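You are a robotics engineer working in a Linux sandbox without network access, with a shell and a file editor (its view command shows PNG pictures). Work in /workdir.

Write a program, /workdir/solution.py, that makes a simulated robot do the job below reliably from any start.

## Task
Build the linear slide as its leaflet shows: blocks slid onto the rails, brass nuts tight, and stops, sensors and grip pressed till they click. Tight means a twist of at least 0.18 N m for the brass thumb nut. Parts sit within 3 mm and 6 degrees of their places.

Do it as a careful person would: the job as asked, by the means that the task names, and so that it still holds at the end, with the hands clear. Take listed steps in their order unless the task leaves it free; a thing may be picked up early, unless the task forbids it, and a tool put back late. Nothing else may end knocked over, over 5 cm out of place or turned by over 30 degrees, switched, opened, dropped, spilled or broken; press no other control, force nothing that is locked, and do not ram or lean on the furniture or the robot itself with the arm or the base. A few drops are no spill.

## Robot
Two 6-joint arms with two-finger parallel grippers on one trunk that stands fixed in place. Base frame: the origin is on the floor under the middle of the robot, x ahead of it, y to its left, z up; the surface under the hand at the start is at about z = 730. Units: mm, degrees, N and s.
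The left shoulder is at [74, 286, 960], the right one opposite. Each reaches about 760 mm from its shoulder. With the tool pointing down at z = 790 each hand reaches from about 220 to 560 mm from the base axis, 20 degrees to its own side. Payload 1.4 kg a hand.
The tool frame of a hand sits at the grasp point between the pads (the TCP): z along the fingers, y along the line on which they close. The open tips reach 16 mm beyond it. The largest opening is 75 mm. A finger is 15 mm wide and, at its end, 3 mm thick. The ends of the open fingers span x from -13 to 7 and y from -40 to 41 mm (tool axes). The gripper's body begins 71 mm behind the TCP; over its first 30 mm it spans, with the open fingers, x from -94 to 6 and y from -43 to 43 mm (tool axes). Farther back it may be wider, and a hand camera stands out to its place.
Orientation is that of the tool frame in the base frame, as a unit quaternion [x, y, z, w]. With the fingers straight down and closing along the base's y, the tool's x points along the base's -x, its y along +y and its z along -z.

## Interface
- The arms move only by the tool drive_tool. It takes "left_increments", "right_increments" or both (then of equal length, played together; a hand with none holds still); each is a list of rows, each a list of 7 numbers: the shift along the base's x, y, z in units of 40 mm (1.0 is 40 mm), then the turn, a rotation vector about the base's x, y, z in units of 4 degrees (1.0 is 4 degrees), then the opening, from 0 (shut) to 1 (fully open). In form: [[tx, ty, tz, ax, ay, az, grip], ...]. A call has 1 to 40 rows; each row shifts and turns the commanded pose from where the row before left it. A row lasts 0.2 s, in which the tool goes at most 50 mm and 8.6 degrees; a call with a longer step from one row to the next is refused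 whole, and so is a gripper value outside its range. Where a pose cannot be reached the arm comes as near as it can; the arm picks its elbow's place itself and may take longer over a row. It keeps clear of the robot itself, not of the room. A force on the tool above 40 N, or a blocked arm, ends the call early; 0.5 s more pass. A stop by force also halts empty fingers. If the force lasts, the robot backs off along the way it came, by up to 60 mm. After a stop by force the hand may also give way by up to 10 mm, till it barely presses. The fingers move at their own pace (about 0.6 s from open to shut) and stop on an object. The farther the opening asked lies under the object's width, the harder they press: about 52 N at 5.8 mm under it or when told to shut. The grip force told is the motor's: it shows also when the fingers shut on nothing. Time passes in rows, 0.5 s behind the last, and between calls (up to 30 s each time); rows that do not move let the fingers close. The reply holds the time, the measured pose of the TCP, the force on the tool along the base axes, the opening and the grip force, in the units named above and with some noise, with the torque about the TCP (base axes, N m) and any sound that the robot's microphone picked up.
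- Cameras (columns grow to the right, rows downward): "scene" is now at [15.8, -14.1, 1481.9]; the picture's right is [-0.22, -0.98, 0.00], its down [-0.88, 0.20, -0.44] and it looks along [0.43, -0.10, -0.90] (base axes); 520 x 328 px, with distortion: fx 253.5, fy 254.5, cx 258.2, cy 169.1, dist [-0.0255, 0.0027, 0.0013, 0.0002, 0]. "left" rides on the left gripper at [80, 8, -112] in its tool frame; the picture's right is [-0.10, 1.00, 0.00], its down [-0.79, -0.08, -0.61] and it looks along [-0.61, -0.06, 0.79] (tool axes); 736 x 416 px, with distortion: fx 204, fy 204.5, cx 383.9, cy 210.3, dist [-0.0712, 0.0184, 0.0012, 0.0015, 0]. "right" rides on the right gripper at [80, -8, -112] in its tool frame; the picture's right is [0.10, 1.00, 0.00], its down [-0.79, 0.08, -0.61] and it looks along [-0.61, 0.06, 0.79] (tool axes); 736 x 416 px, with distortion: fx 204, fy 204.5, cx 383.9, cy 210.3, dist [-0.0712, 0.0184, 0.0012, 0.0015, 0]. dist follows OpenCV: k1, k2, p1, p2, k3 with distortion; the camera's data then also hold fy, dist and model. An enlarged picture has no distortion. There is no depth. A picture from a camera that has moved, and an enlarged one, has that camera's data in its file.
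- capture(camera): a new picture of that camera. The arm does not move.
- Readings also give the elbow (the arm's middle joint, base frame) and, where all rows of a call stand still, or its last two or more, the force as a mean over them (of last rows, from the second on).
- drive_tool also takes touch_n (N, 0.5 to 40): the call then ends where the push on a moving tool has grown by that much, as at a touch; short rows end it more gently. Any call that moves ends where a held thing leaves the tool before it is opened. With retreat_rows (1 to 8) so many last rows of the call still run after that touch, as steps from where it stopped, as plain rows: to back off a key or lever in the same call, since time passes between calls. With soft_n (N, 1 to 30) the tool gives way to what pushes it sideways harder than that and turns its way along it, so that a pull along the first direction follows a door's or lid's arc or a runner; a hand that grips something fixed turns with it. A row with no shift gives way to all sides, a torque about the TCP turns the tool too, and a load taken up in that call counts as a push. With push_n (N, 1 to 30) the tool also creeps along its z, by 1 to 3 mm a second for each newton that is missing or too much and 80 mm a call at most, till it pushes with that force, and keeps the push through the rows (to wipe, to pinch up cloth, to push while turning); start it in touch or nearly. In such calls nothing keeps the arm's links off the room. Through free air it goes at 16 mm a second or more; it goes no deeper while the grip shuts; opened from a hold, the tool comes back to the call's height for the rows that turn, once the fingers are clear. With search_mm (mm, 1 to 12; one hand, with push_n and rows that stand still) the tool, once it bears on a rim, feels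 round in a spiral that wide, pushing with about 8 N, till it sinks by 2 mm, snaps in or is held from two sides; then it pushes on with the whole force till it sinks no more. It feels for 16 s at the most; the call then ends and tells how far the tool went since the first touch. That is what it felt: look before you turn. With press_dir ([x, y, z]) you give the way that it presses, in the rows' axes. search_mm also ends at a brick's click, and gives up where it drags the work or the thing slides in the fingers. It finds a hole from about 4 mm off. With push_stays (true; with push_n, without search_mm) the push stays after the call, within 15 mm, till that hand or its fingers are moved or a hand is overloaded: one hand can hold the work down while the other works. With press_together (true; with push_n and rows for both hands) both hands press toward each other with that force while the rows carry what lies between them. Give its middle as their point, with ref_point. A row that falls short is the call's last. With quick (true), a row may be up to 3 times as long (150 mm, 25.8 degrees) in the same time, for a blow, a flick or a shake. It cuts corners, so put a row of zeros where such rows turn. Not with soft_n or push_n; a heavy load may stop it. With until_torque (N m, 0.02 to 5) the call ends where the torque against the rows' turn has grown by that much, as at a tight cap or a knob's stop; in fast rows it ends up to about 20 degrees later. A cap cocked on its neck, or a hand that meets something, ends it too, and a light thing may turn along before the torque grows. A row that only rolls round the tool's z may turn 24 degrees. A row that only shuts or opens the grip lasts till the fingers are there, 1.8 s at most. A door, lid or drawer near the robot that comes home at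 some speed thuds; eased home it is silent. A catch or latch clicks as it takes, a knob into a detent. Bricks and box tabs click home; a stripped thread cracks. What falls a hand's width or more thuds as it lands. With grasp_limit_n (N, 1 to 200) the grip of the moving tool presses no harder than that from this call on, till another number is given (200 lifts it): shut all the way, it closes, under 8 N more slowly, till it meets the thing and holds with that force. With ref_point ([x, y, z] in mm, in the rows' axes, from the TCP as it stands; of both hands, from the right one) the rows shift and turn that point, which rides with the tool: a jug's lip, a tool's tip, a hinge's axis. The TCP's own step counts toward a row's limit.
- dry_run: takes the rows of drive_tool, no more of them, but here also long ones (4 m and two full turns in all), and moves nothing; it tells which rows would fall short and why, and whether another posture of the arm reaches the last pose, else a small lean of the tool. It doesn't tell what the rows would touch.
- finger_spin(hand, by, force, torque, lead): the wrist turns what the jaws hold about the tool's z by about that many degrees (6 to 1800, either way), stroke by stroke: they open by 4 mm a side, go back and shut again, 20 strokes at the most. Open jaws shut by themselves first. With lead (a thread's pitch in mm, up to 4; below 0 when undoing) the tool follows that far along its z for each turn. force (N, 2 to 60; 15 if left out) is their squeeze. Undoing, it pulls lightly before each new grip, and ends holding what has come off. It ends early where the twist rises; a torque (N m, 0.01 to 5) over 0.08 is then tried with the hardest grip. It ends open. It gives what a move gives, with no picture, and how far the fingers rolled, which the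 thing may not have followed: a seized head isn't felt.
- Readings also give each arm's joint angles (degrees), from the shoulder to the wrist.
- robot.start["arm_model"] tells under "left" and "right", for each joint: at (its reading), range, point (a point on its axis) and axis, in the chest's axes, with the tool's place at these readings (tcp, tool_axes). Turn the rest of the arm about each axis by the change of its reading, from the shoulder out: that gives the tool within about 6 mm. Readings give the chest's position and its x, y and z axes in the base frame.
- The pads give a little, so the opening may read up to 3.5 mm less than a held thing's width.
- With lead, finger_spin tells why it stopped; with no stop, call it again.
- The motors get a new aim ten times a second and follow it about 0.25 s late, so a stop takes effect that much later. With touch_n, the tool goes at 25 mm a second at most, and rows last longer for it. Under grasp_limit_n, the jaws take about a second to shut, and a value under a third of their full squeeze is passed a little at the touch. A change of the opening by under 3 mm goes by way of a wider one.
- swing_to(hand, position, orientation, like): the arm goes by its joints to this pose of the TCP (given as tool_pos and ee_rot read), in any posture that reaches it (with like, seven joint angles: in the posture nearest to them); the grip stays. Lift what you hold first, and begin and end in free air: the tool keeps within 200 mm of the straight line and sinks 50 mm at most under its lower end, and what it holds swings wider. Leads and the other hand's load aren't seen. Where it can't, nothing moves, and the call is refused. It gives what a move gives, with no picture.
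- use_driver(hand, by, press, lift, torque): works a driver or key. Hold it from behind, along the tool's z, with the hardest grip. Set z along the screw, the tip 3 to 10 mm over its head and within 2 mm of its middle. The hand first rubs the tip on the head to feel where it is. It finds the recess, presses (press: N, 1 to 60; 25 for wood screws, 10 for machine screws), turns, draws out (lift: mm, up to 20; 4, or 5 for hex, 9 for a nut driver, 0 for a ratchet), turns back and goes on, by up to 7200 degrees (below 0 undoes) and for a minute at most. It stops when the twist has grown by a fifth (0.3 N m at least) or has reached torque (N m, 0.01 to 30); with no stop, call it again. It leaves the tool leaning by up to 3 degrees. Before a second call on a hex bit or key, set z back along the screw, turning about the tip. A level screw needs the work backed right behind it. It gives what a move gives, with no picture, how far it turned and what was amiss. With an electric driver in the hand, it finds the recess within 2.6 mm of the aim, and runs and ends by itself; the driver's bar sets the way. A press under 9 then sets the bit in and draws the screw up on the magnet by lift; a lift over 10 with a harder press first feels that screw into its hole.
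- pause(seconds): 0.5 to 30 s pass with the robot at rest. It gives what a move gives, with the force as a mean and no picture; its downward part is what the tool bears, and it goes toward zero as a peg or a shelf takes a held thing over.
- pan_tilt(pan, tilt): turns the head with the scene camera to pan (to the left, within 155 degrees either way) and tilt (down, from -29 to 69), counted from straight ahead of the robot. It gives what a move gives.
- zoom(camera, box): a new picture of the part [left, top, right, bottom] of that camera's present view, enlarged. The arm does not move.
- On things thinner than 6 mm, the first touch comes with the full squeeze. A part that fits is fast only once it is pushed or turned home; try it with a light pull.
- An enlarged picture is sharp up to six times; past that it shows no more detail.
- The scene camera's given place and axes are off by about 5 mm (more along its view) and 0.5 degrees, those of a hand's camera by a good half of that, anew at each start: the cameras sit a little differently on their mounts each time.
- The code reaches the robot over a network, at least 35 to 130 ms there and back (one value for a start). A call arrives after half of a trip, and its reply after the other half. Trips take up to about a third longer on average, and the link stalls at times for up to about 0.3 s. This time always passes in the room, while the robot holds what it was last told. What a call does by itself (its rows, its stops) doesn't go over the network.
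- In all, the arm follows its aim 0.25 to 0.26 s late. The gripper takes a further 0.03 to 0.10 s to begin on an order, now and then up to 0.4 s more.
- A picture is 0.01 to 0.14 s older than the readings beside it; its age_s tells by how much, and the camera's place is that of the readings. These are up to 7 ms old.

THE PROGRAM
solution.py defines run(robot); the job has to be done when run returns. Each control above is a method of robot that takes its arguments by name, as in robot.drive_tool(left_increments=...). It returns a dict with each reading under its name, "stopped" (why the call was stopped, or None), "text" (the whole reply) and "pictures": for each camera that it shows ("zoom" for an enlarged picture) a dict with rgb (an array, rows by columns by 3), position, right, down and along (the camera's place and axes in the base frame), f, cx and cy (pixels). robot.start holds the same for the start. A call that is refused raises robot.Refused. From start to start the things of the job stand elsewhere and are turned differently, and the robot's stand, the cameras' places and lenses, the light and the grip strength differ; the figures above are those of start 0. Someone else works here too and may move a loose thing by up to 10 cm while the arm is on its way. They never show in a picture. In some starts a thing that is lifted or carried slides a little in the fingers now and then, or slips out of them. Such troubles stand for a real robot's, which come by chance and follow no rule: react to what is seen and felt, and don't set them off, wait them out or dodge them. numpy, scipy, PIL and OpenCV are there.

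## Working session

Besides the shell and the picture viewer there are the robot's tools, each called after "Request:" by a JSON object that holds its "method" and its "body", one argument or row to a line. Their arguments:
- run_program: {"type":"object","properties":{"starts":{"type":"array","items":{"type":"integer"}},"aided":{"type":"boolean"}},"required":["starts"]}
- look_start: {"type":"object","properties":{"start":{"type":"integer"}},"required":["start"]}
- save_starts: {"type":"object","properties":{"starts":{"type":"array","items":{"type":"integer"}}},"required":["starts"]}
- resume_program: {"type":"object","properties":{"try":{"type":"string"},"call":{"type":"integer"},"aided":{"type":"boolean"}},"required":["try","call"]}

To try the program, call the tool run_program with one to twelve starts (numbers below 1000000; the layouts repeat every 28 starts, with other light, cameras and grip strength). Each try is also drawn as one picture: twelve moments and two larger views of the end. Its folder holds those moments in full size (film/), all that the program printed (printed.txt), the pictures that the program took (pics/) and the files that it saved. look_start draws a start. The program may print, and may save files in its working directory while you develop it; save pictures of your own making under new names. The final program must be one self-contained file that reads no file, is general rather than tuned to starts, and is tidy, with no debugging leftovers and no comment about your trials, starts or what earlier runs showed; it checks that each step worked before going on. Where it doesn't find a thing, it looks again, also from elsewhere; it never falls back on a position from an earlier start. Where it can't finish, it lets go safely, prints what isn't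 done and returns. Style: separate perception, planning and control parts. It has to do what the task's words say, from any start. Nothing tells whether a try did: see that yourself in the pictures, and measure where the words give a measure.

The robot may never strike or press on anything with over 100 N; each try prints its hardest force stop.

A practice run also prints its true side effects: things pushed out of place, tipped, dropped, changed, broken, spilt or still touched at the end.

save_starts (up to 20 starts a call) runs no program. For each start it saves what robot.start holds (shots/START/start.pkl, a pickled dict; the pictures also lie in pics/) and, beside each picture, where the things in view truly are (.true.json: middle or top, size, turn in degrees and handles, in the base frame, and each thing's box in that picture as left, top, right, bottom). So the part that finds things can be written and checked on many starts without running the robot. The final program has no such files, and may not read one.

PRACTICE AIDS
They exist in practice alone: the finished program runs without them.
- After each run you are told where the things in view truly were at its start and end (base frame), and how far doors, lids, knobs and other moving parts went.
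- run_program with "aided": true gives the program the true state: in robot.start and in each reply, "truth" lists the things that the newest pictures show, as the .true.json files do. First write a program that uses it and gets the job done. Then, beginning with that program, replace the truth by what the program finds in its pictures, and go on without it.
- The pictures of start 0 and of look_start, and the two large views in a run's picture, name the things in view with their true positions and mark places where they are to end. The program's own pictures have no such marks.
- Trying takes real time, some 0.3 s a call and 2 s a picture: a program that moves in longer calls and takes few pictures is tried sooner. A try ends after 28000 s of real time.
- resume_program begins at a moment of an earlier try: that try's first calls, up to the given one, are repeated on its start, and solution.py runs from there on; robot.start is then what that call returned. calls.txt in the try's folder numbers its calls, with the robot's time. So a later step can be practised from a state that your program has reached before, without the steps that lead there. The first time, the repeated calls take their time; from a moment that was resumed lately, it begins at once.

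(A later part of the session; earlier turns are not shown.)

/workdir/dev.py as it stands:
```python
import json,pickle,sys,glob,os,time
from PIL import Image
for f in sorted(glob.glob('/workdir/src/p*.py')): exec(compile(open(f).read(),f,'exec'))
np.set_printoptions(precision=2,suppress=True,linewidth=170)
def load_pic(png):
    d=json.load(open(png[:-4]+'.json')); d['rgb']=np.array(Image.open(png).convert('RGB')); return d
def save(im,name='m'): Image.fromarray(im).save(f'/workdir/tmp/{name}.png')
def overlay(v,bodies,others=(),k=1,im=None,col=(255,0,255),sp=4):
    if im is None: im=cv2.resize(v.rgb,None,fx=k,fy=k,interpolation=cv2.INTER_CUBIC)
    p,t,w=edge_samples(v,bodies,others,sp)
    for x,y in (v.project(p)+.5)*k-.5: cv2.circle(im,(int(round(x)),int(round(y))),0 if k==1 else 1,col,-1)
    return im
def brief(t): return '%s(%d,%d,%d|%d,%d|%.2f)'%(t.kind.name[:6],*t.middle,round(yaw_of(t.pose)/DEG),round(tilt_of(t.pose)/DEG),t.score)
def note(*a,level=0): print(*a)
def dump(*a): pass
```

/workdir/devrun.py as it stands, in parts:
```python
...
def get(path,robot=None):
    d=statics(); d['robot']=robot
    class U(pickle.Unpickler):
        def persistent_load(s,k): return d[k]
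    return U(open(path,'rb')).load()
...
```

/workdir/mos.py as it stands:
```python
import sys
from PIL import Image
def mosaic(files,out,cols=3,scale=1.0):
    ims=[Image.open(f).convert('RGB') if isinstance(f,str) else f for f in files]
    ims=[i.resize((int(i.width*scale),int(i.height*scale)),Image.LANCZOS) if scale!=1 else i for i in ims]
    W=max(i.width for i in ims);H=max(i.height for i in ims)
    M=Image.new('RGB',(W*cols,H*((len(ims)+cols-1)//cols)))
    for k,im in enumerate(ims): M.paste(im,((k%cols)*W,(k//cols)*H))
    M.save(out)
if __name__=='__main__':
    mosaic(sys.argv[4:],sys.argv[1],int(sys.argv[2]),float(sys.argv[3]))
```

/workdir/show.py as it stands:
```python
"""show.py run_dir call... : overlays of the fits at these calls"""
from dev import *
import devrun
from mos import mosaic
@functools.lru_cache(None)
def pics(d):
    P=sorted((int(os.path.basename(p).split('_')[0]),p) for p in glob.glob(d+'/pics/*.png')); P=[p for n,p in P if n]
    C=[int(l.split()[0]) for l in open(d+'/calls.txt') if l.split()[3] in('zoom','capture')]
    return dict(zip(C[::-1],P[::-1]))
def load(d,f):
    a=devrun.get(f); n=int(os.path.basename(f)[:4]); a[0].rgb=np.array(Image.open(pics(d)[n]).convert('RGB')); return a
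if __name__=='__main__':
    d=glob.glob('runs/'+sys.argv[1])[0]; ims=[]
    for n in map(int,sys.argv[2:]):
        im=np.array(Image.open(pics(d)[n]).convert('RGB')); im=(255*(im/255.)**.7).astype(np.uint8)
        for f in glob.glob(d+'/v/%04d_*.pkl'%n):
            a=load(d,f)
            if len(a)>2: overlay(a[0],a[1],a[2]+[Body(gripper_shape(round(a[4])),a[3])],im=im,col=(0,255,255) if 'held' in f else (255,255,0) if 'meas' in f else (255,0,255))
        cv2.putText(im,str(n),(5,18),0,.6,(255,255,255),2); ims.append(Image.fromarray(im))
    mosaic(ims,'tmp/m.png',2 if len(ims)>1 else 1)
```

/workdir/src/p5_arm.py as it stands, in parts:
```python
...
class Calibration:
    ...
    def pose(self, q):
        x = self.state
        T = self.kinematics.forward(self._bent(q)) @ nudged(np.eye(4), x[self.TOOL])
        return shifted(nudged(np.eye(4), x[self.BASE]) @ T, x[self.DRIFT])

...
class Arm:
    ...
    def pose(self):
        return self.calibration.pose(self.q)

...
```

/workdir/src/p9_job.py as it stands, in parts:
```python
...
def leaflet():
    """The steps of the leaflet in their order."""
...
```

```bash
cd /workdir; for s in 25 28 29 31 32 34 37 38; do echo "== $s"; ./L 037_start$s 0 9000 'TROUBLE|STOPPED|RAKE|pop|thud|wrench' | cut -c1-130; done
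```

```text
== 25
28 42 TROUBLE the rail is not where it was seen
696 1151 TROUBLE the nut slipped out of the fingers
816 1431 STOPPED stopped in row 15 (left hand): the held thing left the tool; the commanded pose is now the measured one [0.05 0.2
816 1431 TROUBLE stopped in row 15 (left hand): the held thing left the tool; the commanded pose is now the measured one
== 28
56 73 RAKE rail(207,23,737|88,0|0.98) [34.98 -1.09 0.]
168 239 STOPPED stopped in row 5 (right hand): the force on the tool passed its limit at 40 N (the readings are from after the sto
168 239 TROUBLE stopped in row 5 (right hand): the force on the tool passed its limit at 40 N (the readings are from after the sto
416 554 TROUBLE the stop lies otherwise than it seemed
465 628 RAKE stop(218,-242,741|35,90|0.88) [54.81 4.52 0.]
484 667 TROUBLE the stop did not go where it was pushed
801 1344 TROUBLE the nut is not where it was seen
== 29
58 83 RAKE rail(185,198,737|87,0|0.95) [54.94 -2.56 0.]
815 1460 STOPPED stopped in row 11 (left hand): the held thing left the tool; the commanded pose is now the measured one [-0.45 -0
815 1460 TROUBLE stopped in row 11 (left hand): the held thing left the tool; the commanded pose is now the measured one
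== 31
285 377 TROUBLE the block is not where it was seen
1006 1750 wrench left 15.00 -90.01
== 32
627 952 STOPPED stopped in row 17 (left hand): the held thing left the tool; the commanded pose is now the measured one [-1.12 -1.
627 952 TROUBLE stopped in row 17 (left hand): the held thing left the tool; the commanded pose is now the measured one
== 34
123 148 TROUBLE the block did not go where it was pushed
150 179 TROUBLE the block is not where it was seen
239 278 TROUBLE the block does not run onto its rail
986 1427 HEARD pop, pop
1240 1998 wrench left 30.00 -90.28
== 37
90 114 TROUBLE the block is not where it was seen
1083 1930 TROUBLE the yellow sensor lies otherwise than it seemed
== 38
564 888 TROUBLE the nut slipped out of the fingers
566 890 STOPPED stopped in row 1 (right hand): the held thing left the tool; the commanded pose is now the measured one [0.02 -3.4
810 1465 TROUBLE the nut is not where it was seen
830 1492 TROUBLE the nut slipped out of the fingers
```

```bash
cd /workdir; echo == 27; ./L 037_start27 0 9000 'SITE|LEG|TROUBLE|STOPPED|RAKE|pop|thud|pushed' | cut -c1-150 | head -24;  echo == 33; ./L 037_start33 780 9000 'SITE|LEG|TROUBLE|STOPPED|RAKE|pop|thud|pushed|search' | cut -c1-150 | head -22; echo == 35; ./L 037_start35 880 9000 'SITE|LEG|TROUBLE|STOPPED|RAKE|pop|thud|pushed|search' | cut -c1-150 | head -16
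```

```text
== 27
22 37 SITE rail [0. 36. 14.]
22 37 LEG rail(266,134,737|90,0|0.98) left site cost 1.2 hold [0. 0. 11.] y head -90 -90 lean 10 10 [442.55 131.7 744.]
53 76 SITE rail [0. -36. 14.]
53 76 RAKE rail(201,105,737|84,0|0.91) [34.82 -3.58 0.]
57 92 TROUBLE the rail is not where it was seen
59 94 SITE rail [0. -36. 14.]
59 94 RAKE rail(177,151,736|86,0|0.98) None
68 102 TROUBLE found no way to bring the rail to its place
68 102 SITE rail [0. -36. 14.]
68 102 RAKE rail(177,151,736|86,0|0.98) None
76 119 TROUBLE found no way to bring the rail to its place
76 119 SITE rail [0. -36. 14.]
76 119 RAKE rail(177,151,736|86,0|0.98) None
84 135 TROUBLE found no way to bring the rail to its place
84 135 SITE rail [0. -36. 14.]
84 135 RAKE rail(177,151,736|86,0|0.98) None
92 155 TROUBLE found no way to bring the rail to its place
92 155 SITE rail [0. -36. 14.]
92 155 RAKE rail(177,151,736|86,0|0.98) None
100 172 TROUBLE found no way to bring the rail to its place
100 172 SITE rail [0. -36. 14.]
100 172 RAKE rail(177,151,736|86,0|0.98) None
108 190 TROUBLE found no way to bring the rail to its place
108 190 SITE rail [0. -36. 14.]
== 33
860 1529 SITE nut [28.2 -36. 51.6]
860 1529 LEG nut(273,-106,742|-87,90|0.72) left ground cost 13.0 hold [0. 0. 11.5] y head -120 -90 lean 35 -35 [260. 116.07 730.69]
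863 1538 TROUBLE the nut is not where it was seen
865 1540 search left []
877 1548 SITE nut [28.2 -36. 51.6]
877 1548 LEG nut(275,-102,737|0,0|0.74) right site cost 0.8 hold [0. 0. 11.5] y head 120 135 lean 10 10 [371.85 4.59 781.6]
882 1563 TROUBLE the nut is not where it was seen
884 1565 search right ['nut(276,-104,737|0,0|0.67)']
884 1565 SITE nut [28.2 -36. 51.6]
884 1565 LEG nut(276,-104,737|0,0|0.67) right site cost 0.9 hold [0. 0. 11.5] y head -45 135 lean 5 5 [371.85 4.59 781.6]
887 1573 TROUBLE the nut is not where it was seen
889 1575 search right ['nut(275,-102,737|0,0|0.71)']
889 1575 SITE nut [28.2 -36. 51.6]
889 1575 LEG nut(275,-102,737|0,0|0.71) left site cost 1.3 hold [0. 0. 11.5] y head 30 60 lean 0 -0 [371.85 4.59 781.6]
894 1588 TROUBLE the nut is not where it was seen
896 1590 search left ['nut(274,-104,737|0,0|0.76)']
896 1590 SITE nut [28.2 -36. 51.6]
896 1590 LEG nut(274,-104,737|0,0|0.76) right site cost 1.5 hold [0. 0. 11.5] y head 45 135 lean 5 5 [371.85 4.59 781.6]
901 1602 TROUBLE the nut is not where it was seen
903 1605 search right ['nut(274,-103,737|0,0|0.79)']
903 1605 SITE nut [28.2 -36. 51.6]
903 1605 LEG nut(274,-103,737|0,0|0.79) left site cost 1.5 hold [0. 0. 11.5] y head -150 45 lean 20 20 [371.85 4.59 781.6]
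== 35
883 1506 SITE nut [-28.2 36. 51.6]
883 1506 RAKE nut(678,-284,737|0,0|0.84) [-0. -30. 0.]
886 1521 TROUBLE the nut is not where it was seen
888 1523 search right []
900 1529 SITE nut [-28.2 36. 51.6]
900 1529 RAKE nut(678,-284,737|0,0|0.82) [-0. -30. 0.]
903 1543 TROUBLE the nut is not where it was seen
905 1545 search right []
917 1552 SITE nut [-28.2 36. 51.6]
917 1552 RAKE nut(678,-284,737|0,0|0.83) [-0.01 -30. 0.]
920 1567 TROUBLE the nut is not where it was seen
922 1569 search right []
934 1576 SITE nut [-28.2 36. 51.6]
934 1576 RAKE nut(678,-284,737|0,0|0.84) [-0.01 -30. 0.]
937 1591 TROUBLE the nut is not where it was seen
939 1592 search right []
```

```bash
cd /workdir; ./L 037_start33 0 880 'SITE|LEG|TROUBLE|STOPPED|RAKE|pop|thud|pushed|search' | grep -vE 'pushed|SITE (block|rail)|LEG (block|rail)' | cut -c1-150 | tail -24; python - <<'E'
from dev import *
import show
from mos import mosaic
ims=[]
for d,ns in (('runs/037_start33',(863,882,894)),('runs/037_start35',(886,888)),('runs/037_start27',(59,))):
    P=show.pics(d)
    for n in ns:
        k=max(m for m in P if m<=n); im=np.array(Image.open(P[k]).convert('RGB')); cv2.putText(im,d[-2:]+' '+str(k),(5,18),0,.6,(255,255,255),2); ims.append(Image.fromarray(im).resize((552,312)))
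mosaic(ims,'tmp/m.png',3)
E
```

```text
721 1208 STOPPED stopped in row 1 (right hand): the held thing left the tool; the commanded pose is now the measured one [-0.14 -5.28 -1.5 6.8 -0.0 0.
722 1208 search right []
734 1214 SITE nut [-28.2 -36. 51.6]
734 1214 LEG nut(275,-102,737|0,0|0.75) left site cost 0.5 hold [0. 0. 11.5] y head -60 60 lean 10 10 [372.68 60.36 781.6]
738 1229 TROUBLE the nut is not where it was seen
740 1232 search left ['nut(276,-104,737|0,0|0.75)']
740 1232 SITE nut [-28.2 -36. 51.6]
740 1232 LEG nut(276,-104,737|0,0|0.75) left site cost 0.6 hold [0. 0. 11.5] y head -105 60 lean 10 10 [372.68 60.36 781.6]
743 1237 TROUBLE the nut is not where it was seen
745 1240 search left ['nut(275,-102,737|0,0|0.69)']
745 1240 SITE nut [-28.2 -36. 51.6]
745 1240 LEG nut(275,-102,737|0,0|0.69) right site cost 0.7 hold [0. 0. 11.5] y head 75 150 lean 10 10 [372.68 60.36 781.6]
750 1252 TROUBLE the nut is not where it was seen
752 1254 search right ['nut(273,-106,742|-87,90|0.72)']
752 1254 SITE nut [-28.2 -36. 51.6]
752 1254 LEG nut(196,-316,737|0,0|0.77) right ground cost 9.1 hold [0. 0. 11.5] y head -30 60 lean -20 -15 [260.5 0.87 730.04]
769 1284 SITE nut [-28.2 -36. 51.6]
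769 1284 LEG nut(258,2,737|60,0|0.77) left site cost 0.5 hold [0. 0. 11.5] y head -75 60 lean 10 10 [372.68 60.36 781.6]
860 1529 SITE nut [28.2 -36. 51.6]
860 1529 LEG nut(273,-106,742|-87,90|0.72) left ground cost 13.0 hold [0. 0. 11.5] y head -120 -90 lean 35 -35 [260. 116.07 730.69]
863 1538 TROUBLE the nut is not where it was seen
865 1540 search left []
877 1548 SITE nut [28.2 -36. 51.6]
877 1548 LEG nut(275,-102,737|0,0|0.74) right site cost 0.8 hold [0. 0. 11.5] y head 120 135 lean 10 10 [371.85 4.59 781.6]
```

View /workdir/tmp/m.png

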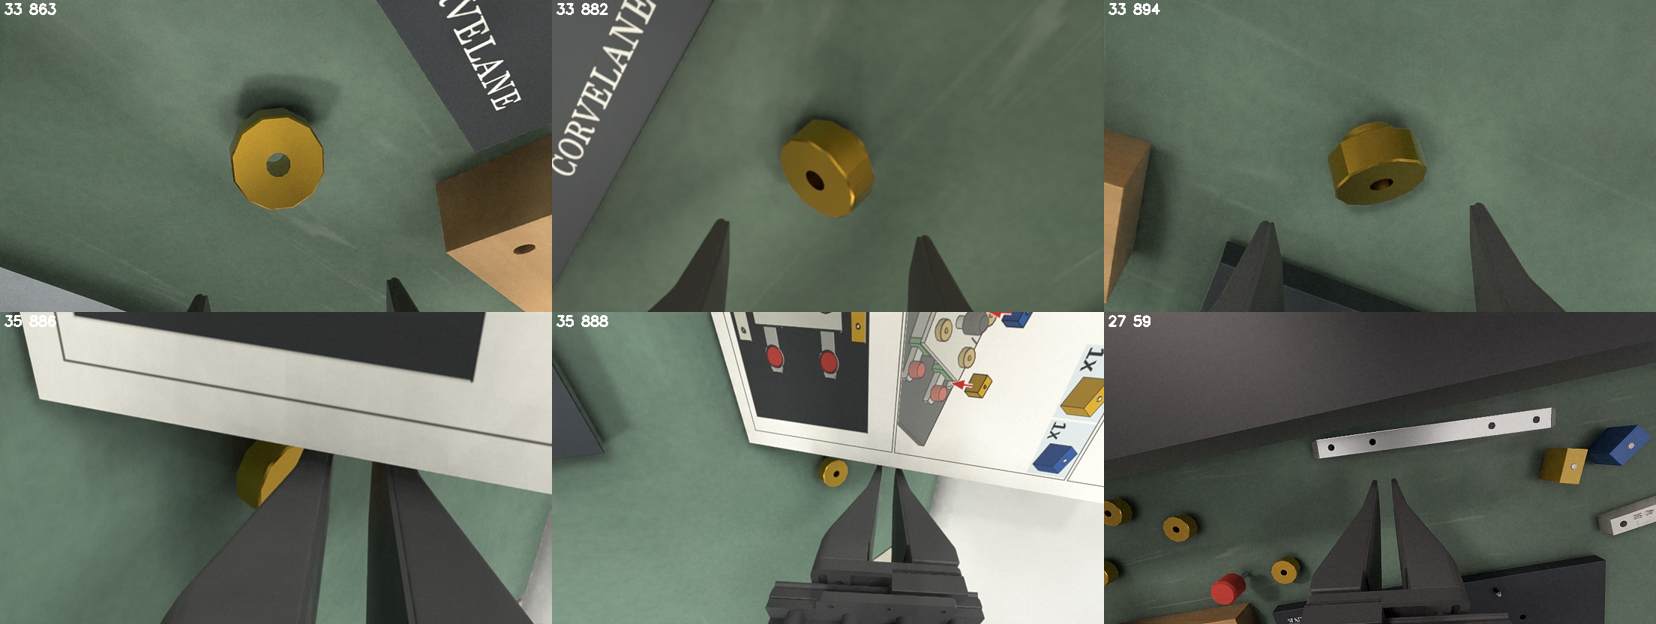

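```bash
cd /workdir; sed -n '/^def settled/,$p' src/p4_find.py
```

```text
def settled(part, world):
    """The resting pose into which a part that was let go will have tipped."""
    up, rests = part.pose[2, :3], []
    for rest in part.kind.rests:
        spins = [math.atan2(up[1], up[0]) - math.atan2(rest[2, 1], rest[2, 0])] if not part.kind.folds else (0, math.pi)
        rests += [rot_z(spin) @ rest[2, :3] for spin in spins]
    below = part.pose[:3, :3] @ max(rests, key=lambda rest: rest @ up)
    at = turned(part.pose, unit(np.cross(below, UP)) * math.acos(min(below[2], 1)), part.middle)
    return raised(at, world.ground(part.middle) - apply(at, part.shape.corners)[:, 2].min())


def stitch(wide, tiles, box_, zoom):
    """One large view of a box of a wide view, from enlarged tiles of it."""
    size = (int((box_[2] - box_[0]) * zoom), int((box_[3] - box_[1]) * zoom))
    focal, centre = wide.focal[0] * zoom, (wide.centre - box_[:2]) * zoom
    grid = np.stack(np.meshgrid(np.arange(size[0]), np.arange(size[1])), -1).astype(np.float32)
    rays = np.dstack([(grid - centre) / focal, np.ones(size[::-1])]) * 1000
    coarse = cv2.remap(wide.rgb, wide.pixels(rays).astype(np.float32), None, cv2.INTER_LINEAR).astype(np.float32)
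    total, weight = coarse * 1e-3, np.full(size[::-1], 1e-3, np.float32)
    to_rays = np.linalg.inv([[focal, 0, centre[0]], [0, focal, centre[1]], [0, 0, 1]])
    for tile in tiles:
        lens = np.array([[tile.focal[0], 0, tile.centre[0]], [0, tile.focal[1], tile.centre[1]], [0, 0, 1]])
        warp = lens @ tile.told[:3, :3].T @ wide.told[:3, :3] @ to_rays
        ramps = [np.minimum(np.arange(n), np.arange(n)[::-1]).clip(1, 20) - 1.0 for n in (tile.height, tile.width)]
        image, share = (cv2.warpPerspective(a.astype(np.float32), warp, size, flags=mode | cv2.WARP_INVERSE_MAP)
                        for a, mode in ((tile.rgb, cv2.INTER_CUBIC), (np.outer(*ramps), cv2.INTER_LINEAR)))
        if np.any(share > 0):
            total += image * share[..., None] * np.median(coarse[share > 0] / np.maximum(image[share > 0], 1))
            weight += share
    right, down, along, position = wide.told[:3].T
    return View({"rgb": np.clip(total / weight[..., None], 0, 255), "f": focal, "cx": centre[0], "cy": centre[1],
                 "right": right, "down": down, "along": along, "position": position})


def colour_masks(view):
    """Classes of colour, judged against the green mat so that light and colour cast do not matter."""
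    image = cv2.GaussianBlur(view.rgb.astype(np.float32), (0, 0), 0.8) + 2
    r, g, b = np.moveaxis(image, 2, 0)
    greenish = (np.abs(g / np.sqrt(r * b) - 1.18) < 0.085) & (r < 1.42 * b) & (b < 1.42 * r) & (g > 55) & (g < 195)
    if greenish.mean() > 0.02:
        r, g, b = np.moveaxis(image * (MAT_RGB / np.median(image[greenish], 0)).astype(np.float32), 2, 0)
    level = (r + g + b) / MAT_RGB.sum()
    neutral = (g < 1.05 * b) & (b < 1.45 * r) & (r < 1.15 * g)
    return {"red": (r > 1.55 * g) & (r > 1.55 * b) & (g < 1.45 * b),
            "yellow": (g > 1.45 * b) & (r > 0.95 * g) & (r < 1.55 * g) & (g - b > 1.2 * (r - g)),
            "wood": (r > 1.17 * g) & (r < 1.6 * g) & (g > 1.2 * b) & (g - b < 1.6 * (r - g)),
            "blue": (b > 1.6 * r) & (b > 1.3 * g),
            "green": (g > 1.45 * r) & (g > 1.35 * b),
            "steel": (level > 0.7) & (g < 1.1 * r) & (g < 1.08 * b) & (r < 1.12 * b) & (b < 1.3 * r),
            "light": (r > 1.25 * MAT_RGB[0]) & (g < 1.11 * r) & (r < 1.12 * b),
            "white": r > 1.75 * MAT_RGB[0],
            "dark": (level < 0.72) & (g < 1.06 * b) & (b < 1.45 * r) & (r < 1.3 * g) | (level < 0.4),
            "dim": neutral & (level < 1.0) | (level < 0.6),
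            "grey": neutral & (level < 1.45) | (level < 0.6),
            "mat": (g > 1.08 * r) & (g > 1.06 * b) & (g < 1.45 * r) & (level > 0.5)}


def blobs(mask, least):
    """The pixels of each patch of a mask with at least so many of them, the largest first."""
    _, labels, stats, _ = cv2.connectedComponentsWithStats(mask.astype(np.uint8), connectivity=4)
    for i in np.argsort(-stats[1:, 4]) + 1:
        x, y, w, h, area = stats[i]
        if area >= least:
            yield np.argwhere(labels[y:y + h, x:x + w] == i)[:, ::-1] + (x, y)


def fill(image, pixels, value):
    hull = cv2.convexHull(np.round(np.clip(pixels, -3000, 5000) * 16).astype(np.int32))
    cv2.fillConvexPoly(image, hull, value, shift=4)


def silhouette(view, body):
    image = np.zeros((view.height, view.width), np.uint8)
    for corners, _ in body.shape.patches:
        fill(image, view.project(apply(body.pose, corners)), 1)
    return cv2.dilate(image, np.ones((5, 5))) > 0


def coarse_spots(view):
    """The points of the mat's plane, or points far off, at every sixth pixel."""
    grid = np.stack(np.meshgrid(np.arange(0, view.width, 6), np.arange(0, view.height, 6)), -1) + 2.5
    rays, eye = unit(view.rays(grid)), view.pose[:3, 3]
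    return (eye + rays * (MAT_Z - eye[2]) / np.minimum(rays[:, 2:], -0.03)).reshape(*grid.shape[:2], 3)


def hidden_by(view, bodies):
    """Where bodies, which may reach behind the camera, hide the mat."""
    spots = coarse_spots(view)
    hidden = np.zeros(spots.shape[:2], np.uint8)
    for body in bodies:
        back = inv(body.pose)
        hidden |= body.shape.hides(apply(back, view.pose[:3, 3]), apply(back, spots.reshape(-1, 3)),
                                   body.blur).reshape(hidden.shape)
    return cv2.resize(hidden * 255, None, fx=6, fy=6)[:view.height, :view.width] > 0


def mat_outline(view):
    """The mat's outline on the floor plan, from the large green patches of a view."""
    mask = cv2.morphologyEx(colour_masks(view)["mat"].astype(np.uint8), cv2.MORPH_OPEN, np.ones((5, 5)))
    found = list(blobs(mask, 0.08 * max(mask.sum(), 2000)))
    if not found:
        return None
    spots = view.on_level(np.vstack(found)[::7], MAT_Z)[:, :2]
    under_robot = spots[spots[:, 0] < 215] - (70, 0)
    return cv2.convexHull(np.vstack([spots, under_robot]).astype(np.float32))


def over_mat(view, world, margin):
    """Where a view looks at the mat, at least a margin inside of its outline."""
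    spots = coarse_spots(view)
    inside = np.array([[world.on_mat(spot) for spot in row] for row in spots], np.float32)
    return cv2.resize(inside, None, fx=6, fy=6)[:view.height, :view.width] > margin


def find_leaflet(view, world):
    """The leaflet's board, by the line on which the largest white patch over the mat stands."""
    over, masks = over_mat(view, world, 5), colour_masks(view)
    pale = (view.rgb[..., 2] > 1.3 * np.median(view.rgb[masks["mat"]][:, 2])) & ~masks["mat"]
    for pixels in blobs(pale & over, 0.04 * over.sum()):
        spots = view.on_level(pixels[::3], MAT_Z)[:, :2]
        spots = spots[np.argsort(spots[:, 0])]
        foot = spots[np.unique(np.round(spots[:, 1] / 4), return_index=True)[1]]
        lines = [(a, unit(b - a)) for a, b in zip(foot, foot[25:])]
        near = [np.abs((foot - a) @ (d[1], -d[0])) < 3 for a, d in lines]
        if near and max(n.sum() for n in near) > 45:
            foot = foot[max(near, key=np.sum)]
            along, width = foot[0] - foot[-1], norm(foot[0] - foot[-1]) + 12
            shape = Shape().bulk(rectangle(width, 10, 0, y=2), rectangle(width, 10, 290, y=95))
            kind = Kind("leaflet", 1, "", 1, shape, [box(width, 200, 0, 90, y=100), box(width, 180, 90, 290, y=110)])
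            return Thing(kind, flat_pose(*(foot[0] + foot[-1]) / 2, MAT_Z, math.atan2(along[1], along[0])))
    return None


def placed(view, world, kind, rest, yaw, pixel):
    """The resting pose whose middle shows at a pixel."""
    height, level = apply(rest, kind.middle)[2], MAT_Z
    if kind.size < 180:
        for rise in (47.0, BED_TOP):
            spot = view.on_level([pixel], MAT_Z + rise + height)[0]
            if abs(world.ground(spot) - MAT_Z - rise) < 6:
                level = world.ground(spot)
                break
    if kind is STOP and rest[2, 2] > 0.9 and world.holder is not None:
        hanging = MAT_Z + HOLDER_TOP - PIN_LENGTH
        if world.holder.distance(view.on_level([pixel], hanging + height)[0] - 15 * UP) < 11:
            level = hanging
    spot = view.on_level([pixel], level + height)[0]
    return flat_pose(spot[0], spot[1], level, yaw) @ rest


def other_way_up(view, world, part, others):
    """The pose of a part that, seen from close by, clearly lies otherwise than was thought; else None."""
    def fitted(at):
        guess = Thing(kind, at)
        fit = locate(view, [guess], others, guess.middle, slack((2.5, 2.5, 1), (0.5, 0.5, 9)))
        return Thing(kind, fit.motion @ at, fit.support * fit.good(0))

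    kind, pixel = part.kind, view.project(part.middle)
    least = max(fitted(part.pose).score + 0.1, 0.86)
    if len(kind.rests) == 1 or least > 0.99:
        return None
    best = max((fitted(placed(view, world, kind, rest, yaw, pixel)) for rest in kind.rests for yaw in kind.yaws(rest, 30)),
               key=lambda rival: rival.score - 0.04 * (tilt_of(rival.pose) > 0.3))
    return best.pose if best.score > least else None


class Finder:
    """Explains the coloured patches of a view by things that rest on the mat or on the bed."""

    def __init__(self, view, world, known, screens=()):
        self.view, self.world, self.masks = view, world, colour_masks(view)
        over = over_mat(view, world, 0)
        self.masks["light"] &= over | self.masks["white"]
        self.masks["steel"] &= over
        self.others = [TRUNK, *screens]
        self.unknown = hidden_by(view, self.others)
        for mask in self.masks.values():
            mask &= ~self.unknown
        for thing in known:
            if thing is world.leaflet:
                self._blank_out(thing)
            elif thing.in_view(view):
                self._account_for(thing)

    def _blank_out(self, leaflet):
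        """Ignores the leaflet's paper, and its coloured pictures but for the strip before which a part may stand."""
        paper, pictures = (hidden_by(self.view, [Body(leaflet.shape, raised(leaflet.pose, rise))]) for rise in (0, 40))
        for colour, mask in self.masks.items():
            mask &= ~(pictures if colour in ("red", "yellow", "blue", "green", "dark") else paper)
        self.unknown |= paper

    def _account_for(self, thing):
        covered = silhouette(self.view, thing)
        for colour in thing.kind.colours + GRIP.colours + (["steel"] if thing.kind is BED else RAIL.colours):
            self.masks[colour] &= ~covered
        if thing.kind.size < 100:
            self.unknown |= covered
        self.others.append(thing)

    def find(self, wanted):
        """The best things of each kind, up to the numbers wanted. Clear cases are settled before doubtful ones."""
        found = []
        for least, colour in itertools.product((0.84, 0.66), dict.fromkeys(c for k in wanted for c in k.colours)):
            kinds = [kind for kind in wanted if colour in kind.colours]
            if any(sum(thing.kind is kind for thing in found) < wanted[kind] for kind in kinds):
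                found += self._sweep(colour, kinds, least)
        found.sort(key=lambda thing: -thing.score)
        return [thing for kind, count in wanted.items() for thing in [t for t in found if t.kind is kind][:count]]

    def _sweep(self, colour, kinds, least):
        """The things with at least this score that explain the patches of one colour."""
        world = self.world
        for pixels in itertools.islice(blobs(self.masks[colour], 20), 25):
            for _ in range(4):
                pixels = pixels[self.masks[colour][pixels[:, 1], pixels[:, 0]]]
                thing = self._explain(colour, pixels, kinds) if len(pixels) >= 20 else None
                if thing is None or thing.score < least or world.on_mat(thing.middle) < -30:
                    break
                if world.leaflet is not None and world.leaflet.distance(thing.middle) < 4:
                    break
                self._account_for(thing)
                yield thing

    def _explain(self, colour, pixels, kinds):
        view = self.view
        pixel = pixels[np.argmin(np.sum((pixels - pixels.mean(0)) ** 2, 1))]
        spot = view.on_level([pixel], MAT_Z + 20)[0]
        if self.world.on_mat(spot) < -45:
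            return None
        area = len(pixels) / view.scale_at(spot) ** 2
        things = []
        for kind in kinds:
            if not 1.2 * kind.size < area < 3 * kind.size ** 2:
                continue
            for rest in kind.rests:
                guesses = []
                for yaw in self._yaws(kind, rest, pixels):
                    at = placed(view, self.world, kind, rest, yaw, pixel)
                    score, _, shift = self._match(colour, kind, at, 0.55)
                    guesses.append((score, placed(view, self.world, kind, rest, yaw, pixel + shift)))
                guesses.sort(key=lambda guess: -guess[0])
                things += [Thing(kind, at, score) for score, at in guesses[:2] if score > 0.3]
        floor = max([thing.score for thing in things], default=0) - 0.25
        things = [self._refined(colour, thing) for thing in things if thing.score > floor]
        return max(things, key=lambda thing: thing.score, default=None)

    def _yaws(self, kind, rest, pixels):
        if kind.size < 100:
            return kind.yaws(rest, 20)
        spots = self.view.on_level(cv2.convexHull(pixels.astype(np.int32)), MAT_Z + 12)[:, :2]
        return cv2.minAreaRect(spots.astype(np.float32))[2] * DEG + kind.yaws(rest, 90)

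    def _match(self, colour, kind, at, reach):
        """Agreement of a kind's colour pattern with the view, its share in sight, and its best shift in pixels."""
        view, middle = self.view, apply(at, kind.middle)
        size = kind.size * view.scale_at(middle)
        shrink = min(1.5, (50 if kind.size < 100 else 130) / size)
        half, pad = int(0.75 * size * shrink) + 5, int(reach * size * shrink)
        centre, to_camera = view.project(middle), inv(view.pose) @ at
        patches = [(apply(to_camera, corners), tint) for corners, tint in kind.shape.patches]
        paint = np.zeros((2 * half + 1,) * 2, np.uint8)
        for local, tint in sorted(patches, key=lambda patch: (patch[1] != 0, -norm(patch[0].mean(0)))):
            fill(paint, (view.pixels(local) - centre) * shrink + half, tint + 2)
        sure = cv2.erode((paint == 3).astype(np.float32), np.ones((3, 3)))
        ring = cv2.dilate((paint > 0).astype(np.float32), np.ones((7, 7))) * (paint == 0)
        other = cv2.erode((paint == 1).astype(np.float32), np.ones((2, 2)))
        pattern = (sure / (sure.sum() + 1) - 0.6 * ring / (ring.sum() + 1) - 0.4 * other / (other.sum() + 25))
        window = np.array([[shrink, 0, half + pad - centre[0] * shrink], [0, shrink, half + pad - centre[1] * shrink]])
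        x, y = np.clip(centre - (half + pad) / shrink - 2, 0, (view.width - 2, view.height - 2)).astype(int)
        crop = np.s_[y:y + int(2 * (half + pad) / shrink) + 6, x:x + int(2 * (half + pad) / shrink) + 6]
        window[:, 2] += (x * shrink, y * shrink)
        signs = np.where(self.masks[colour][crop], 1, self.unknown[crop] - 1.0).astype(np.float32)
        signs = cv2.warpAffine(signs, window, (2 * (half + pad) + 1,) * 2)
        _, score, _, (x, y) = cv2.minMaxLoc(cv2.matchTemplate(signs, pattern, cv2.TM_CCORR))
        known = signs[y:y + len(paint), x:x + len(paint)] != 0
        weight = max(np.abs(pattern)[known].sum(), 0.6 * np.abs(pattern).sum())
        return score / weight, sure[known].sum() / (sure.sum() + 1), np.array([x - pad, y - pad]) / shrink

    def _refined(self, colour, guess):
        kind, upright = guess.kind, tilt_of(guess.pose) < 0.1
        cov = slack((1.5 + kind.size / 60,) * 2 + (0,), (0, 0, 9 if kind.size < 100 else 2))
        fit = locate_part(self.view, guess, self.others, guess.middle, cov)
        at = fit.motion @ guess.pose
        agreement, share, _ = self._match(colour, kind, at, 0)
        doubt = 0 if upright else {STOP: 0.0, GRIP: 0.2}.get(kind, 0.06)
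        return Thing(kind, at, (agreement + fit.support) / 2 - doubt - max(0.65 - share, 0))


def bar_reads_forward(view, at):
    """Above 0 if the scale bar's figures, its darkest marks, lie on the side of its -y."""
    across = np.arange(-5.5, 5.6, 0.5)
    grid = np.stack(np.meshgrid(np.arange(-52, 52, 0.5), across, [14.0]), -1)[:, :, 0]
    face = cv2.remap(view.rgb, view.project(apply(at, grid)).astype(np.float32), None, cv2.INTER_LINEAR).mean(2)
    darkness = np.percentile(face, 90, axis=1) - np.percentile(face, 15, axis=1)
    return -float(darkness @ np.sign(across) / (darkness.sum() + 1e-6))


def read_layout(view, world):
    """Finds the bed, the leaflet and the holder, and corrects the view's pose so that the bed lies flat."""
    world.leaflet = find_leaflet(view, world)
    beds = Finder(view, world, world.things()).find({BED: 1})
    if not beds:
        return False
    ways = [Thing(BED, beds[0].pose @ pose(R=rot_z(yaw))) for yaw in (0, math.pi)]
    fits = [locate(view, [bed], [], bed.middle, slack((4, 3, 7), (0.5, 0.5, 1))) for bed in ways]
    bed, fit = max(zip(ways, fits), key=lambda pair: pair[1].support)
    seen = fit.motion @ bed.pose
    world.bed = Thing(BED, flat_pose(seen[0, 3], seen[1, 3], MAT_Z, yaw_of(seen)))
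    view.pose = world.bed.pose @ inv(seen) @ view.pose
    world.leaflet = find_leaflet(view, world)
    world.holder = next(iter(Finder(view, world, world.things()).find({HOLDER: 1})), None)
    return True
```

```bash
cd /workdir; sed -n '120,238p' src/p7_plan.py; grep -n "^TRUNK\|^ROBOT" -A2 src/*.py
```

```text
        if len(near):
            gaps = [arm.trunk_gaps(raised(tools[near], rise), opening) for rise in (0, 8)]
            cost[near] += 7 * lack(np.minimum(*gaps), 28, 6) + 3 * lack(TRUNK.gaps(tools[near], SIGHT_BALLS), 12, 3)
        return cost

    def opening(self, arm, tool, width, part):
        """The opening that leaves most room both to a part of this width and to what is around it."""
        def room(gap):
            balls = gripper_balls(round(width + 2 * gap))
            return gap / 50 + min(gap, max(arm.trunk_gaps(tool[None], width + 2 * gap)[0] - 16, 4 - gap / 25),
                                  *(thing.gaps(tool[None], balls)[0] for thing in things))

        low = apply(tool, TIP)[2] - 1
        things = [thing for thing in self.world.things(part) if thing.top > low and thing.kind is not BED]
        return min(width + 2 * max((2, 3, 4, 6, 9), key=room), FULL_OPENING)

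    def free_spots(self, kind):
        """Places on the mat with room around them, spread out, and those that both arms reach well first."""
        world, spots = self.world, []
        grid = np.array([(x, y, MAT_Z + 8) for x in range(260, 600, 20) for y in range(-400, 401, 20)], float)
        room = np.min([thing.distance(grid) for thing in world.things()] + [[world.on_mat(p) + 15 for p in grid]], 0)
        room -= 70 if kind is TABLE else min(kind.size / 2, 25)
        far = np.hypot(grid[:, 0] - 300, grid[:, 1] * 0.7) / 8 - np.minimum(room, 50)
        for i in np.argsort(far):
            if room[i] > 15 and all(norm(grid[i] - spot) > 110 for spot in spots):
                spots.append(grid[i])
        return spots[:5]

    def stopovers(self, kind):
        """Stations at which a part can be left in order to take it anew."""
        world, stations = self.world, []
        rests = kind.rests[:3]
        if kind is STOP:
            rests = rests[1:]
            for x in HOLDER_HOLES if world.holder is not None else ():
                at = world.holder.pose @ pose((x, 0, HOLDER_TOP - PIN_LENGTH))
                if all(part.distance(apply(at, kind.middle)) > 20 for part in world.loose()):
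                    stations.append(Station(self, kind, at, "holder"))
        if kind is not STOP and all(tilt_of(part.pose) < 0.5 for part in world.loose(kind)):
            rests = rests[:1]
        for spot, rest in itertools.product(self.free_spots(kind), rests):
            for yaw in kind.yaws(rest, 30):
                at = flat_pose(spot[0], spot[1], MAT_Z, yaw) @ rest
                if all(thing.gaps(at[None], kind.balls)[0] > 10 for thing in world.things()):
                    stations.append(Station(self, kind, at, "ground"))
        return stations

    def next_leg(self, parts, site):
        """The first carry of the cheapest way to bring one of the parts to a pose, or None."""
        kind = parts[0].kind
        starts = [(part, Station(self, kind, part.pose, "start", part)) for part in parts]
        ends = {Station(self, kind, site, "site", parts[0] if len(parts) == 1 else None): 0.0}

        def cheapest():
            return min((Leg(self, part, start, end, onward) for part, start in starts for end, onward in ends.items()),
                       key=lambda leg: leg.cost)

        if cheapest().cost > REGRASP_COST + 2:
            stopovers = self.stopovers(kind)
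            for _ in range(3):
                onward = np.min([end.leaving + cost for end, cost in ends.items()], 0)
                ends.update({station: (station.taking + onward).min() + REGRASP_COST for station in stopovers})
        leg = cheapest()
        return leg if np.isfinite(leg.cost) else None

    def resting_place(self, arm):
        """A pose on the free mat in which an arm can leave what it holds, or else the one that it was taken from."""
        part, others = arm.held, self.world.things(arm.held)
        poses = np.array([flat_pose(spot[0], spot[1], 0, heading) @ pose(R=part.pose[:3, :3])
                          for spot in self.free_spots(part.kind) for heading in HEADINGS] + [arm.taken_from])
        poses[:, 2, 3] += MAT_Z - apply_all(poses, part.shape.corners)[..., 2].min(1)
        cost = self.cost(arm, poses @ inv(arm.in_hand), arm.width + 8, others)
        cost += lack(np.min([thing.gaps(poses, part.kind.balls) for thing in others], 0), 20, 2)
        return poses[cost.argmin() if np.isfinite(cost.min()) else -1]

    def best_pose(self, tools, opening, things, extra=0.0, limit=np.inf):
        """The cheapest arm and pose, or None. An extra cost may be given for each arm and pose."""
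        costs = np.array([self.cost(arm, tools, opening, things) for arm in self.arms]) + extra
        a, i = np.unravel_index(costs.argmin(), costs.shape)
        return (self.arms[a], tools[i]) if costs[a, i] < limit else None

    def pusher(self, part, shift, opening, depths):
        """An arm and a pose with the fingertips behind a part, so deep below its top, from which to push it."""
        way, body = unit(shift), Thing(part.kind, part.pose)
        body.fitted = True
        rear = part.middle + UP * part.kind.volumes[0][5]
        while body.distance(rear - 2 * UP) < 0:
            rear = rear - way / 2
        along, others = math.atan2(way[1], way[0]), self.world.things(part)
        spots = [(back, depth) for back in (6, 9, 13, 18, 24) for depth in depths]
        tips = np.array([pose(rear - way * back - UP * depth) for back, depth in spots])
        for rolls, limit in (((0,), 6), ((0, -0.3, 0.3, -0.6, 0.6, -0.8, 0.8, -1, 1), np.inf)):
            turns = np.array(list(itertools.product(HEADINGS, LEANS[29:49:2], rolls)))
            grasps = np.array([pose(R=tool_rotation(along + heading, lean, roll)) for heading, lean, roll in turns])
            tools = (tips[:, None] @ grasps @ pose(-TIP)).reshape(-1, 4, 4)
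            askew = (np.abs(np.sin(turns[:, 0])) + np.abs(turns[:, 2])) * opening / 8 + 4 * np.abs(turns[:, 2])
            extra = (np.dot(spots, (1, -3))[:, None] / 8 + askew + np.abs(np.sin(2 * turns[:, 0])) / 2).ravel()
            ends = np.array([self.cost(arm, shifted(tools, shift), opening, others) for arm in self.arms])
            steep = 3 * lack(-tools[:, 2, 2], 0.72, 0.6)
            best = self.best_pose(tools, opening, [*others, body], ends + extra + steep, limit)
            if best:
                return best
        return None

    def rake(self, part):
        """A shift by which a part that is hard to take can be pushed to where that is easier, or None."""
        kind, others, options = part.kind, self.world.things(part), []
        headings, lengths = (HEADINGS[::6], (35, 55, 100, 150)) if kind.size > 100 else (HEADINGS[::2], (30, 55))
        for heading, length in itertools.product(headings, lengths):
            shift = rot_z(yaw_of(part.pose) + heading)[:, 0] * length
            poses = np.array([shifted(raised(part.pose, 2), shift * share) for share in np.linspace(0, 1, 12)])
            gaps = np.array([thing.gaps(poses, kind.balls) for thing in others])
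            roomy = self.world.on_mat(part.middle + shift) > 0 and shift[0] > min(230 - part.middle[0], -3)
            if roomy and np.all(gaps.min(1) > np.minimum(gaps[:, 0], 4) - 2):
                options.append((Station(self, kind, poses[-1], "start", part).taking.min() + length / 60, shift))
        limit = Station(self, kind, part.pose, "start", part).taking.min() - 2
        return next((shift for cost, shift in sorted(options, key=lambda option: option[0])
                     if cost < limit and self.pusher(part, shift, *RAKE)), None)

src/p4_find.py:8:ROBOT = Kind("robot", 1, "", 1, Shape().bulk(rectangle(312, 890, 792), rectangle(312, 890, 858)),
src/p4_find.py-9-             [box(300, 876, 798, 853)] + [drum(49, 840, 1000, 60, a * 300) for a in SIGNS])
src/p4_find.py-10-
--
src/p4_find.py:48:TRUNK = Thing(ROBOT, np.eye(4))
src/p4_find.py-49-
src/p4_find.py-50-
```

```bash
cd /workdir; ./L 037_start24 0 9000 'SITE|LEG|TROUBLE|STOPPED|RAKE|pop|thud|HEARD' | grep -vE 'pushed|SITE (block|rail)|LEG (block|rail)' | cut -c1-170 | head -26; python - <<'E'
from dev import *
from mos import mosaic
import devrun
ims=[Image.open(sorted(glob.glob('runs/037_start%d/v/survey*.png'%s))[i]) for s,i in((35,0),(27,-1),(24,0),(24,-1))]
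mosaic([i.resize((800,int(800*i.height/i.width))) for i in ims],'tmp/m.png',2)
for s in (35,27):
    j=devrun.get(sorted(glob.glob('runs/037_start%d/v/state*.pkl'%s))[-1]); print(j.world.bed.middle,brief(j.world.leaflet),j.world.leaflet.pose[:3,3],j.world.leaflet.kind.volumes[0])
E
```

```text
63 74 TROUBLE the rail is not where it was seen
81 102 HEARD thud, thud
203 267 TROUBLE the block is not where it was seen
378 490 SITE stop [-86. 36. 6.]
378 490 LEG stop(287,-152,759|0,0|0.95) left site cost 0.3 hold [0. 0. 32.5] y head -60 -15 lean 15 15 [495.86 161.14 736.]
422 540 HEARD snap
426 544 SITE stop [86. 36. 6.]
426 544 LEG stop(443,-160,760|0,0|0.91) right site cost 0.5 hold [0. 0. 32.5] y head 15 30 lean 15 15 [496.69 -10.85 736.]
431 554 TROUBLE the stop is not where it was seen
433 556 SITE stop [86. 36. 6.]
433 556 LEG stop(236,-36,759|0,0|0.94) right site cost 1.3 hold [0. 0. 32.5] y head 90 30 lean 15 15 [496.69 -10.85 736.]
437 562 TROUBLE the stop is not where it was seen
480 623 SITE stop [86. 36. 6.]
480 623 LEG stop(415,-106,760|0,0|0.90) left site cost 0.6 hold [0. 0. 32.5] y head -60 -30 lean 20 20 [496.69 -10.85 736.]
485 633 TROUBLE the stop lies otherwise than it seemed
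486 636 SITE stop [86. 36. 6.]
486 636 LEG stop(618,-180,759|0,0|0.90) right site cost 4.3 hold [0. 0. 32.5] y head 60 45 lean 50 50 [496.69 -10.85 736.]
514 676 HEARD snap
518 680 SITE stop [-86. -36. 6.]
518 680 LEG stop(422,-117,744|42,66|0.72) right ground cost 13.6 hold [0. 0. 32.5] y head 42 -60 lean 29 5 [245. -234.02 741.9]
521 685 TROUBLE the stop lies otherwise than it seemed
522 688 SITE stop [-86. -36. 6.]
522 688 LEG stop(424,-109,739|-180,180|0.72) left ground cost 18.9 hold [0. 0. 27.5] y head -105 -90 lean 40 -35 [300. 90.94 749.02]
546 725 SITE stop [-86. -36. 6.]
546 725 LEG stop(301,117,741|0,90|0.72) left site cost 6.0 hold [0. 0. 32.5] y head -90 75 lean 45 -45 [423.87 160.8 736.]
573 761 HEARD snap
[480.03 -70.98 737.  ] leafle(715,-32,775|-88,0|1.00) [616.05 -36.16 730.  ] [  0.   100.    45.   216.66 100.    45.     0.  ]
[406.55 131.81 737.  ] leafle(701,147,775|-90,0|1.00) [601.52 147.66 730.  ] [  0.   100.    45.   216.51 100.    45.     0.  ]
```

View /workdir/tmp/m.png

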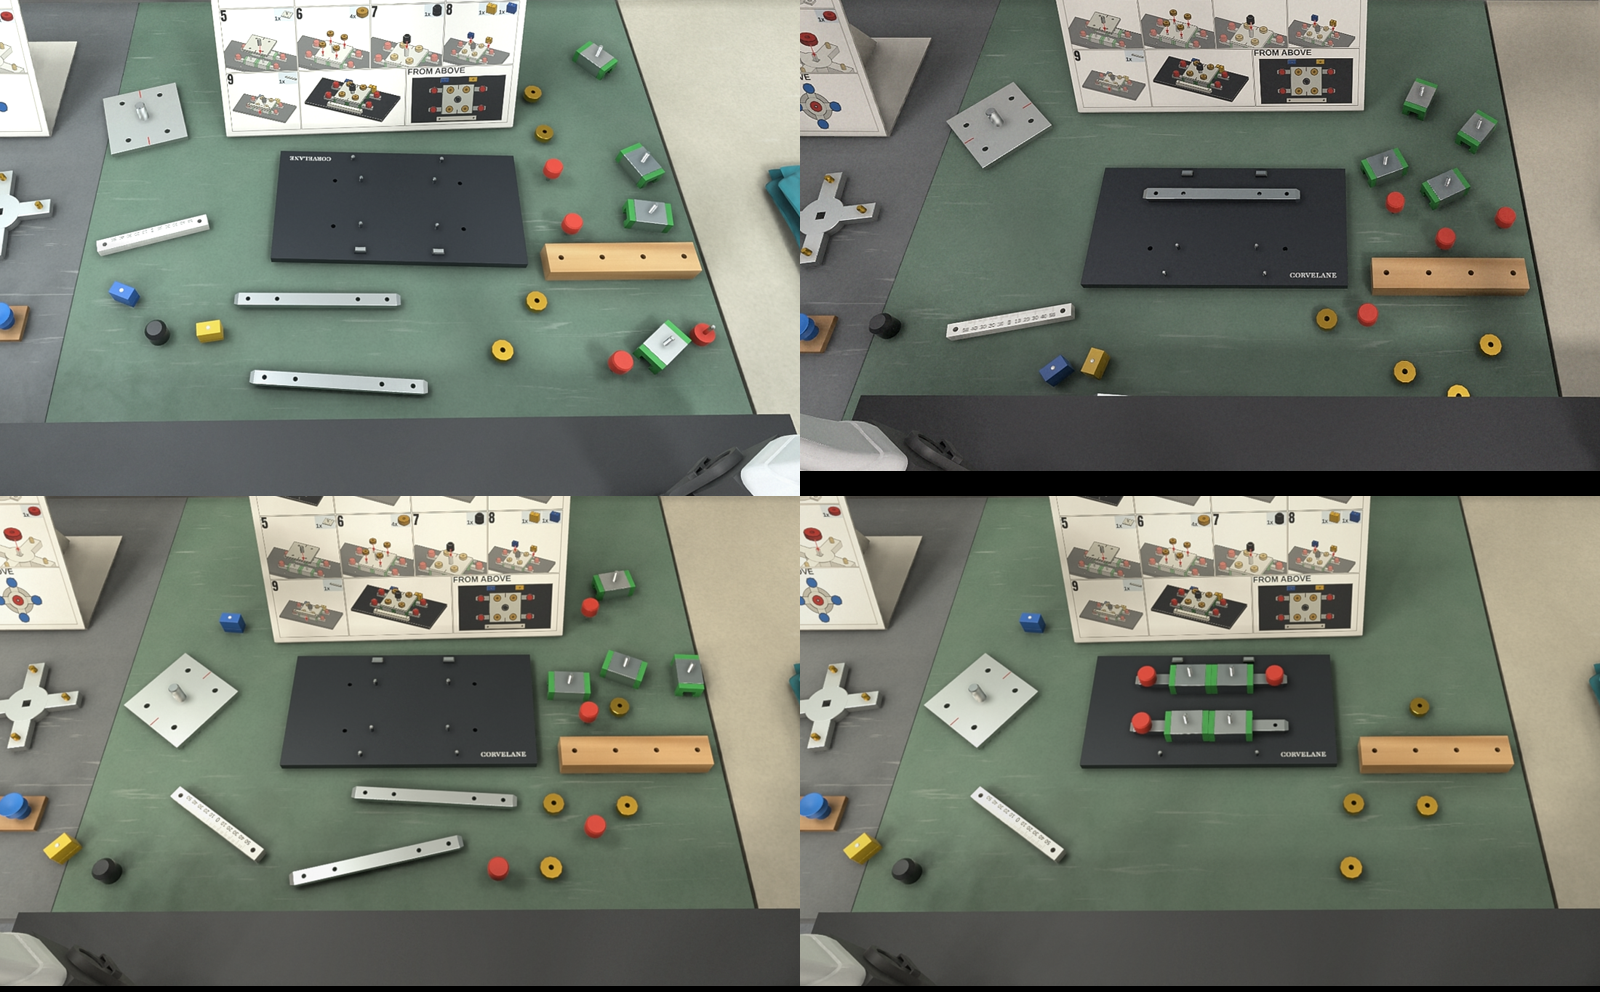

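```bash
cd /workdir; ./L 037_start24 56 90 | cut -c1-170 | grep -v "see \|held\|offer"; sed -n 58,84p runs/037_start24/calls.txt | tr '\n' ';'; python - <<'E'
from dev import *
import show
from mos import mosaic
ims=[]
d='runs/037_start24'; P=show.pics(d)
for k in [m for m in sorted(P) if 58<m<=84][:9]:
        im=np.array(Image.open(P[k]).convert('RGB')); cv2.putText(im,d[-2:]+' '+str(k),(5,18),0,.6,(255,255,255),2); ims.append(Image.fromarray(im).resize((490,277)))
mosaic(ims,'tmp/m.png',3)
E
```

```text
56 67 sunk [-0.51 -0.1 -0.] 2
57 67 in [-0.31 0.17 0.6] [0.0 0.6 -0.0]
60 70 measure rail 1.00 223 [-0.2 0.24 0.3] [-0.2 -0.0 -0.0]
60 70 seated rail [-0.22 -0.2 0.36] 0.23
60 70 SITE rail [0. -36. 14.]
60 70 LEG rail(331,40,737|87,0|0.98) left site cost 1.1 hold [0. 0. 11.] y head -93 -90 lean 10 10 [424.28 74.8 744.]
63 74 TROUBLE the rail is not where it was seen
65 76 search left ['rail(269,50,737|74,0|0.94)']
65 76 SITE rail [0. -36. 14.]
65 76 LEG rail(269,50,737|74,0|0.94) right site cost 1.1 hold [0. 0. 11.] y head 74 90 lean 20 20 [424.28 74.8 744.]
67 83 RESYNC True [0. -0.39 -0.76 0.0 -0.0 0.1]
72 92 settle [-0.86 -0.83 -0.3] 1
77 98 settle [0.19 0.24 1.0] 4
79 99 settle [0.64 0.64 1.4] 1
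80 100 closed 15.60 16
81 102 HEARD thud, thud
58 68.8 s drive_tool;59 70.4 s drive_tool;60 70.5 s zoom;61 73.1 s drive_tool;62 73.9 s swing_to;63 73.9 s zoom;64 75.7 s drive_tool;65 75.8 s zoom;66 82.6 s drive_tool;67 83.4 s swing_to;68 84.9 s drive_tool;69 90.0 s drive_tool;70 90.8 s swing_to;71 90.8 s zoom;72 92.5 s drive_tool;73 92.6 s zoom;74 94.2 s drive_tool;75 95.4 s drive_tool;76 96.5 s drive_tool;77 97.7 s drive_tool;78 97.7 s zoom;79 99.0 s drive_tool;80 100.3 s drive_tool;81 102.1 s drive_tool;82 105.2 s drive_tool;83 106.0 s swing_to;84 106.0 s zoom;
```

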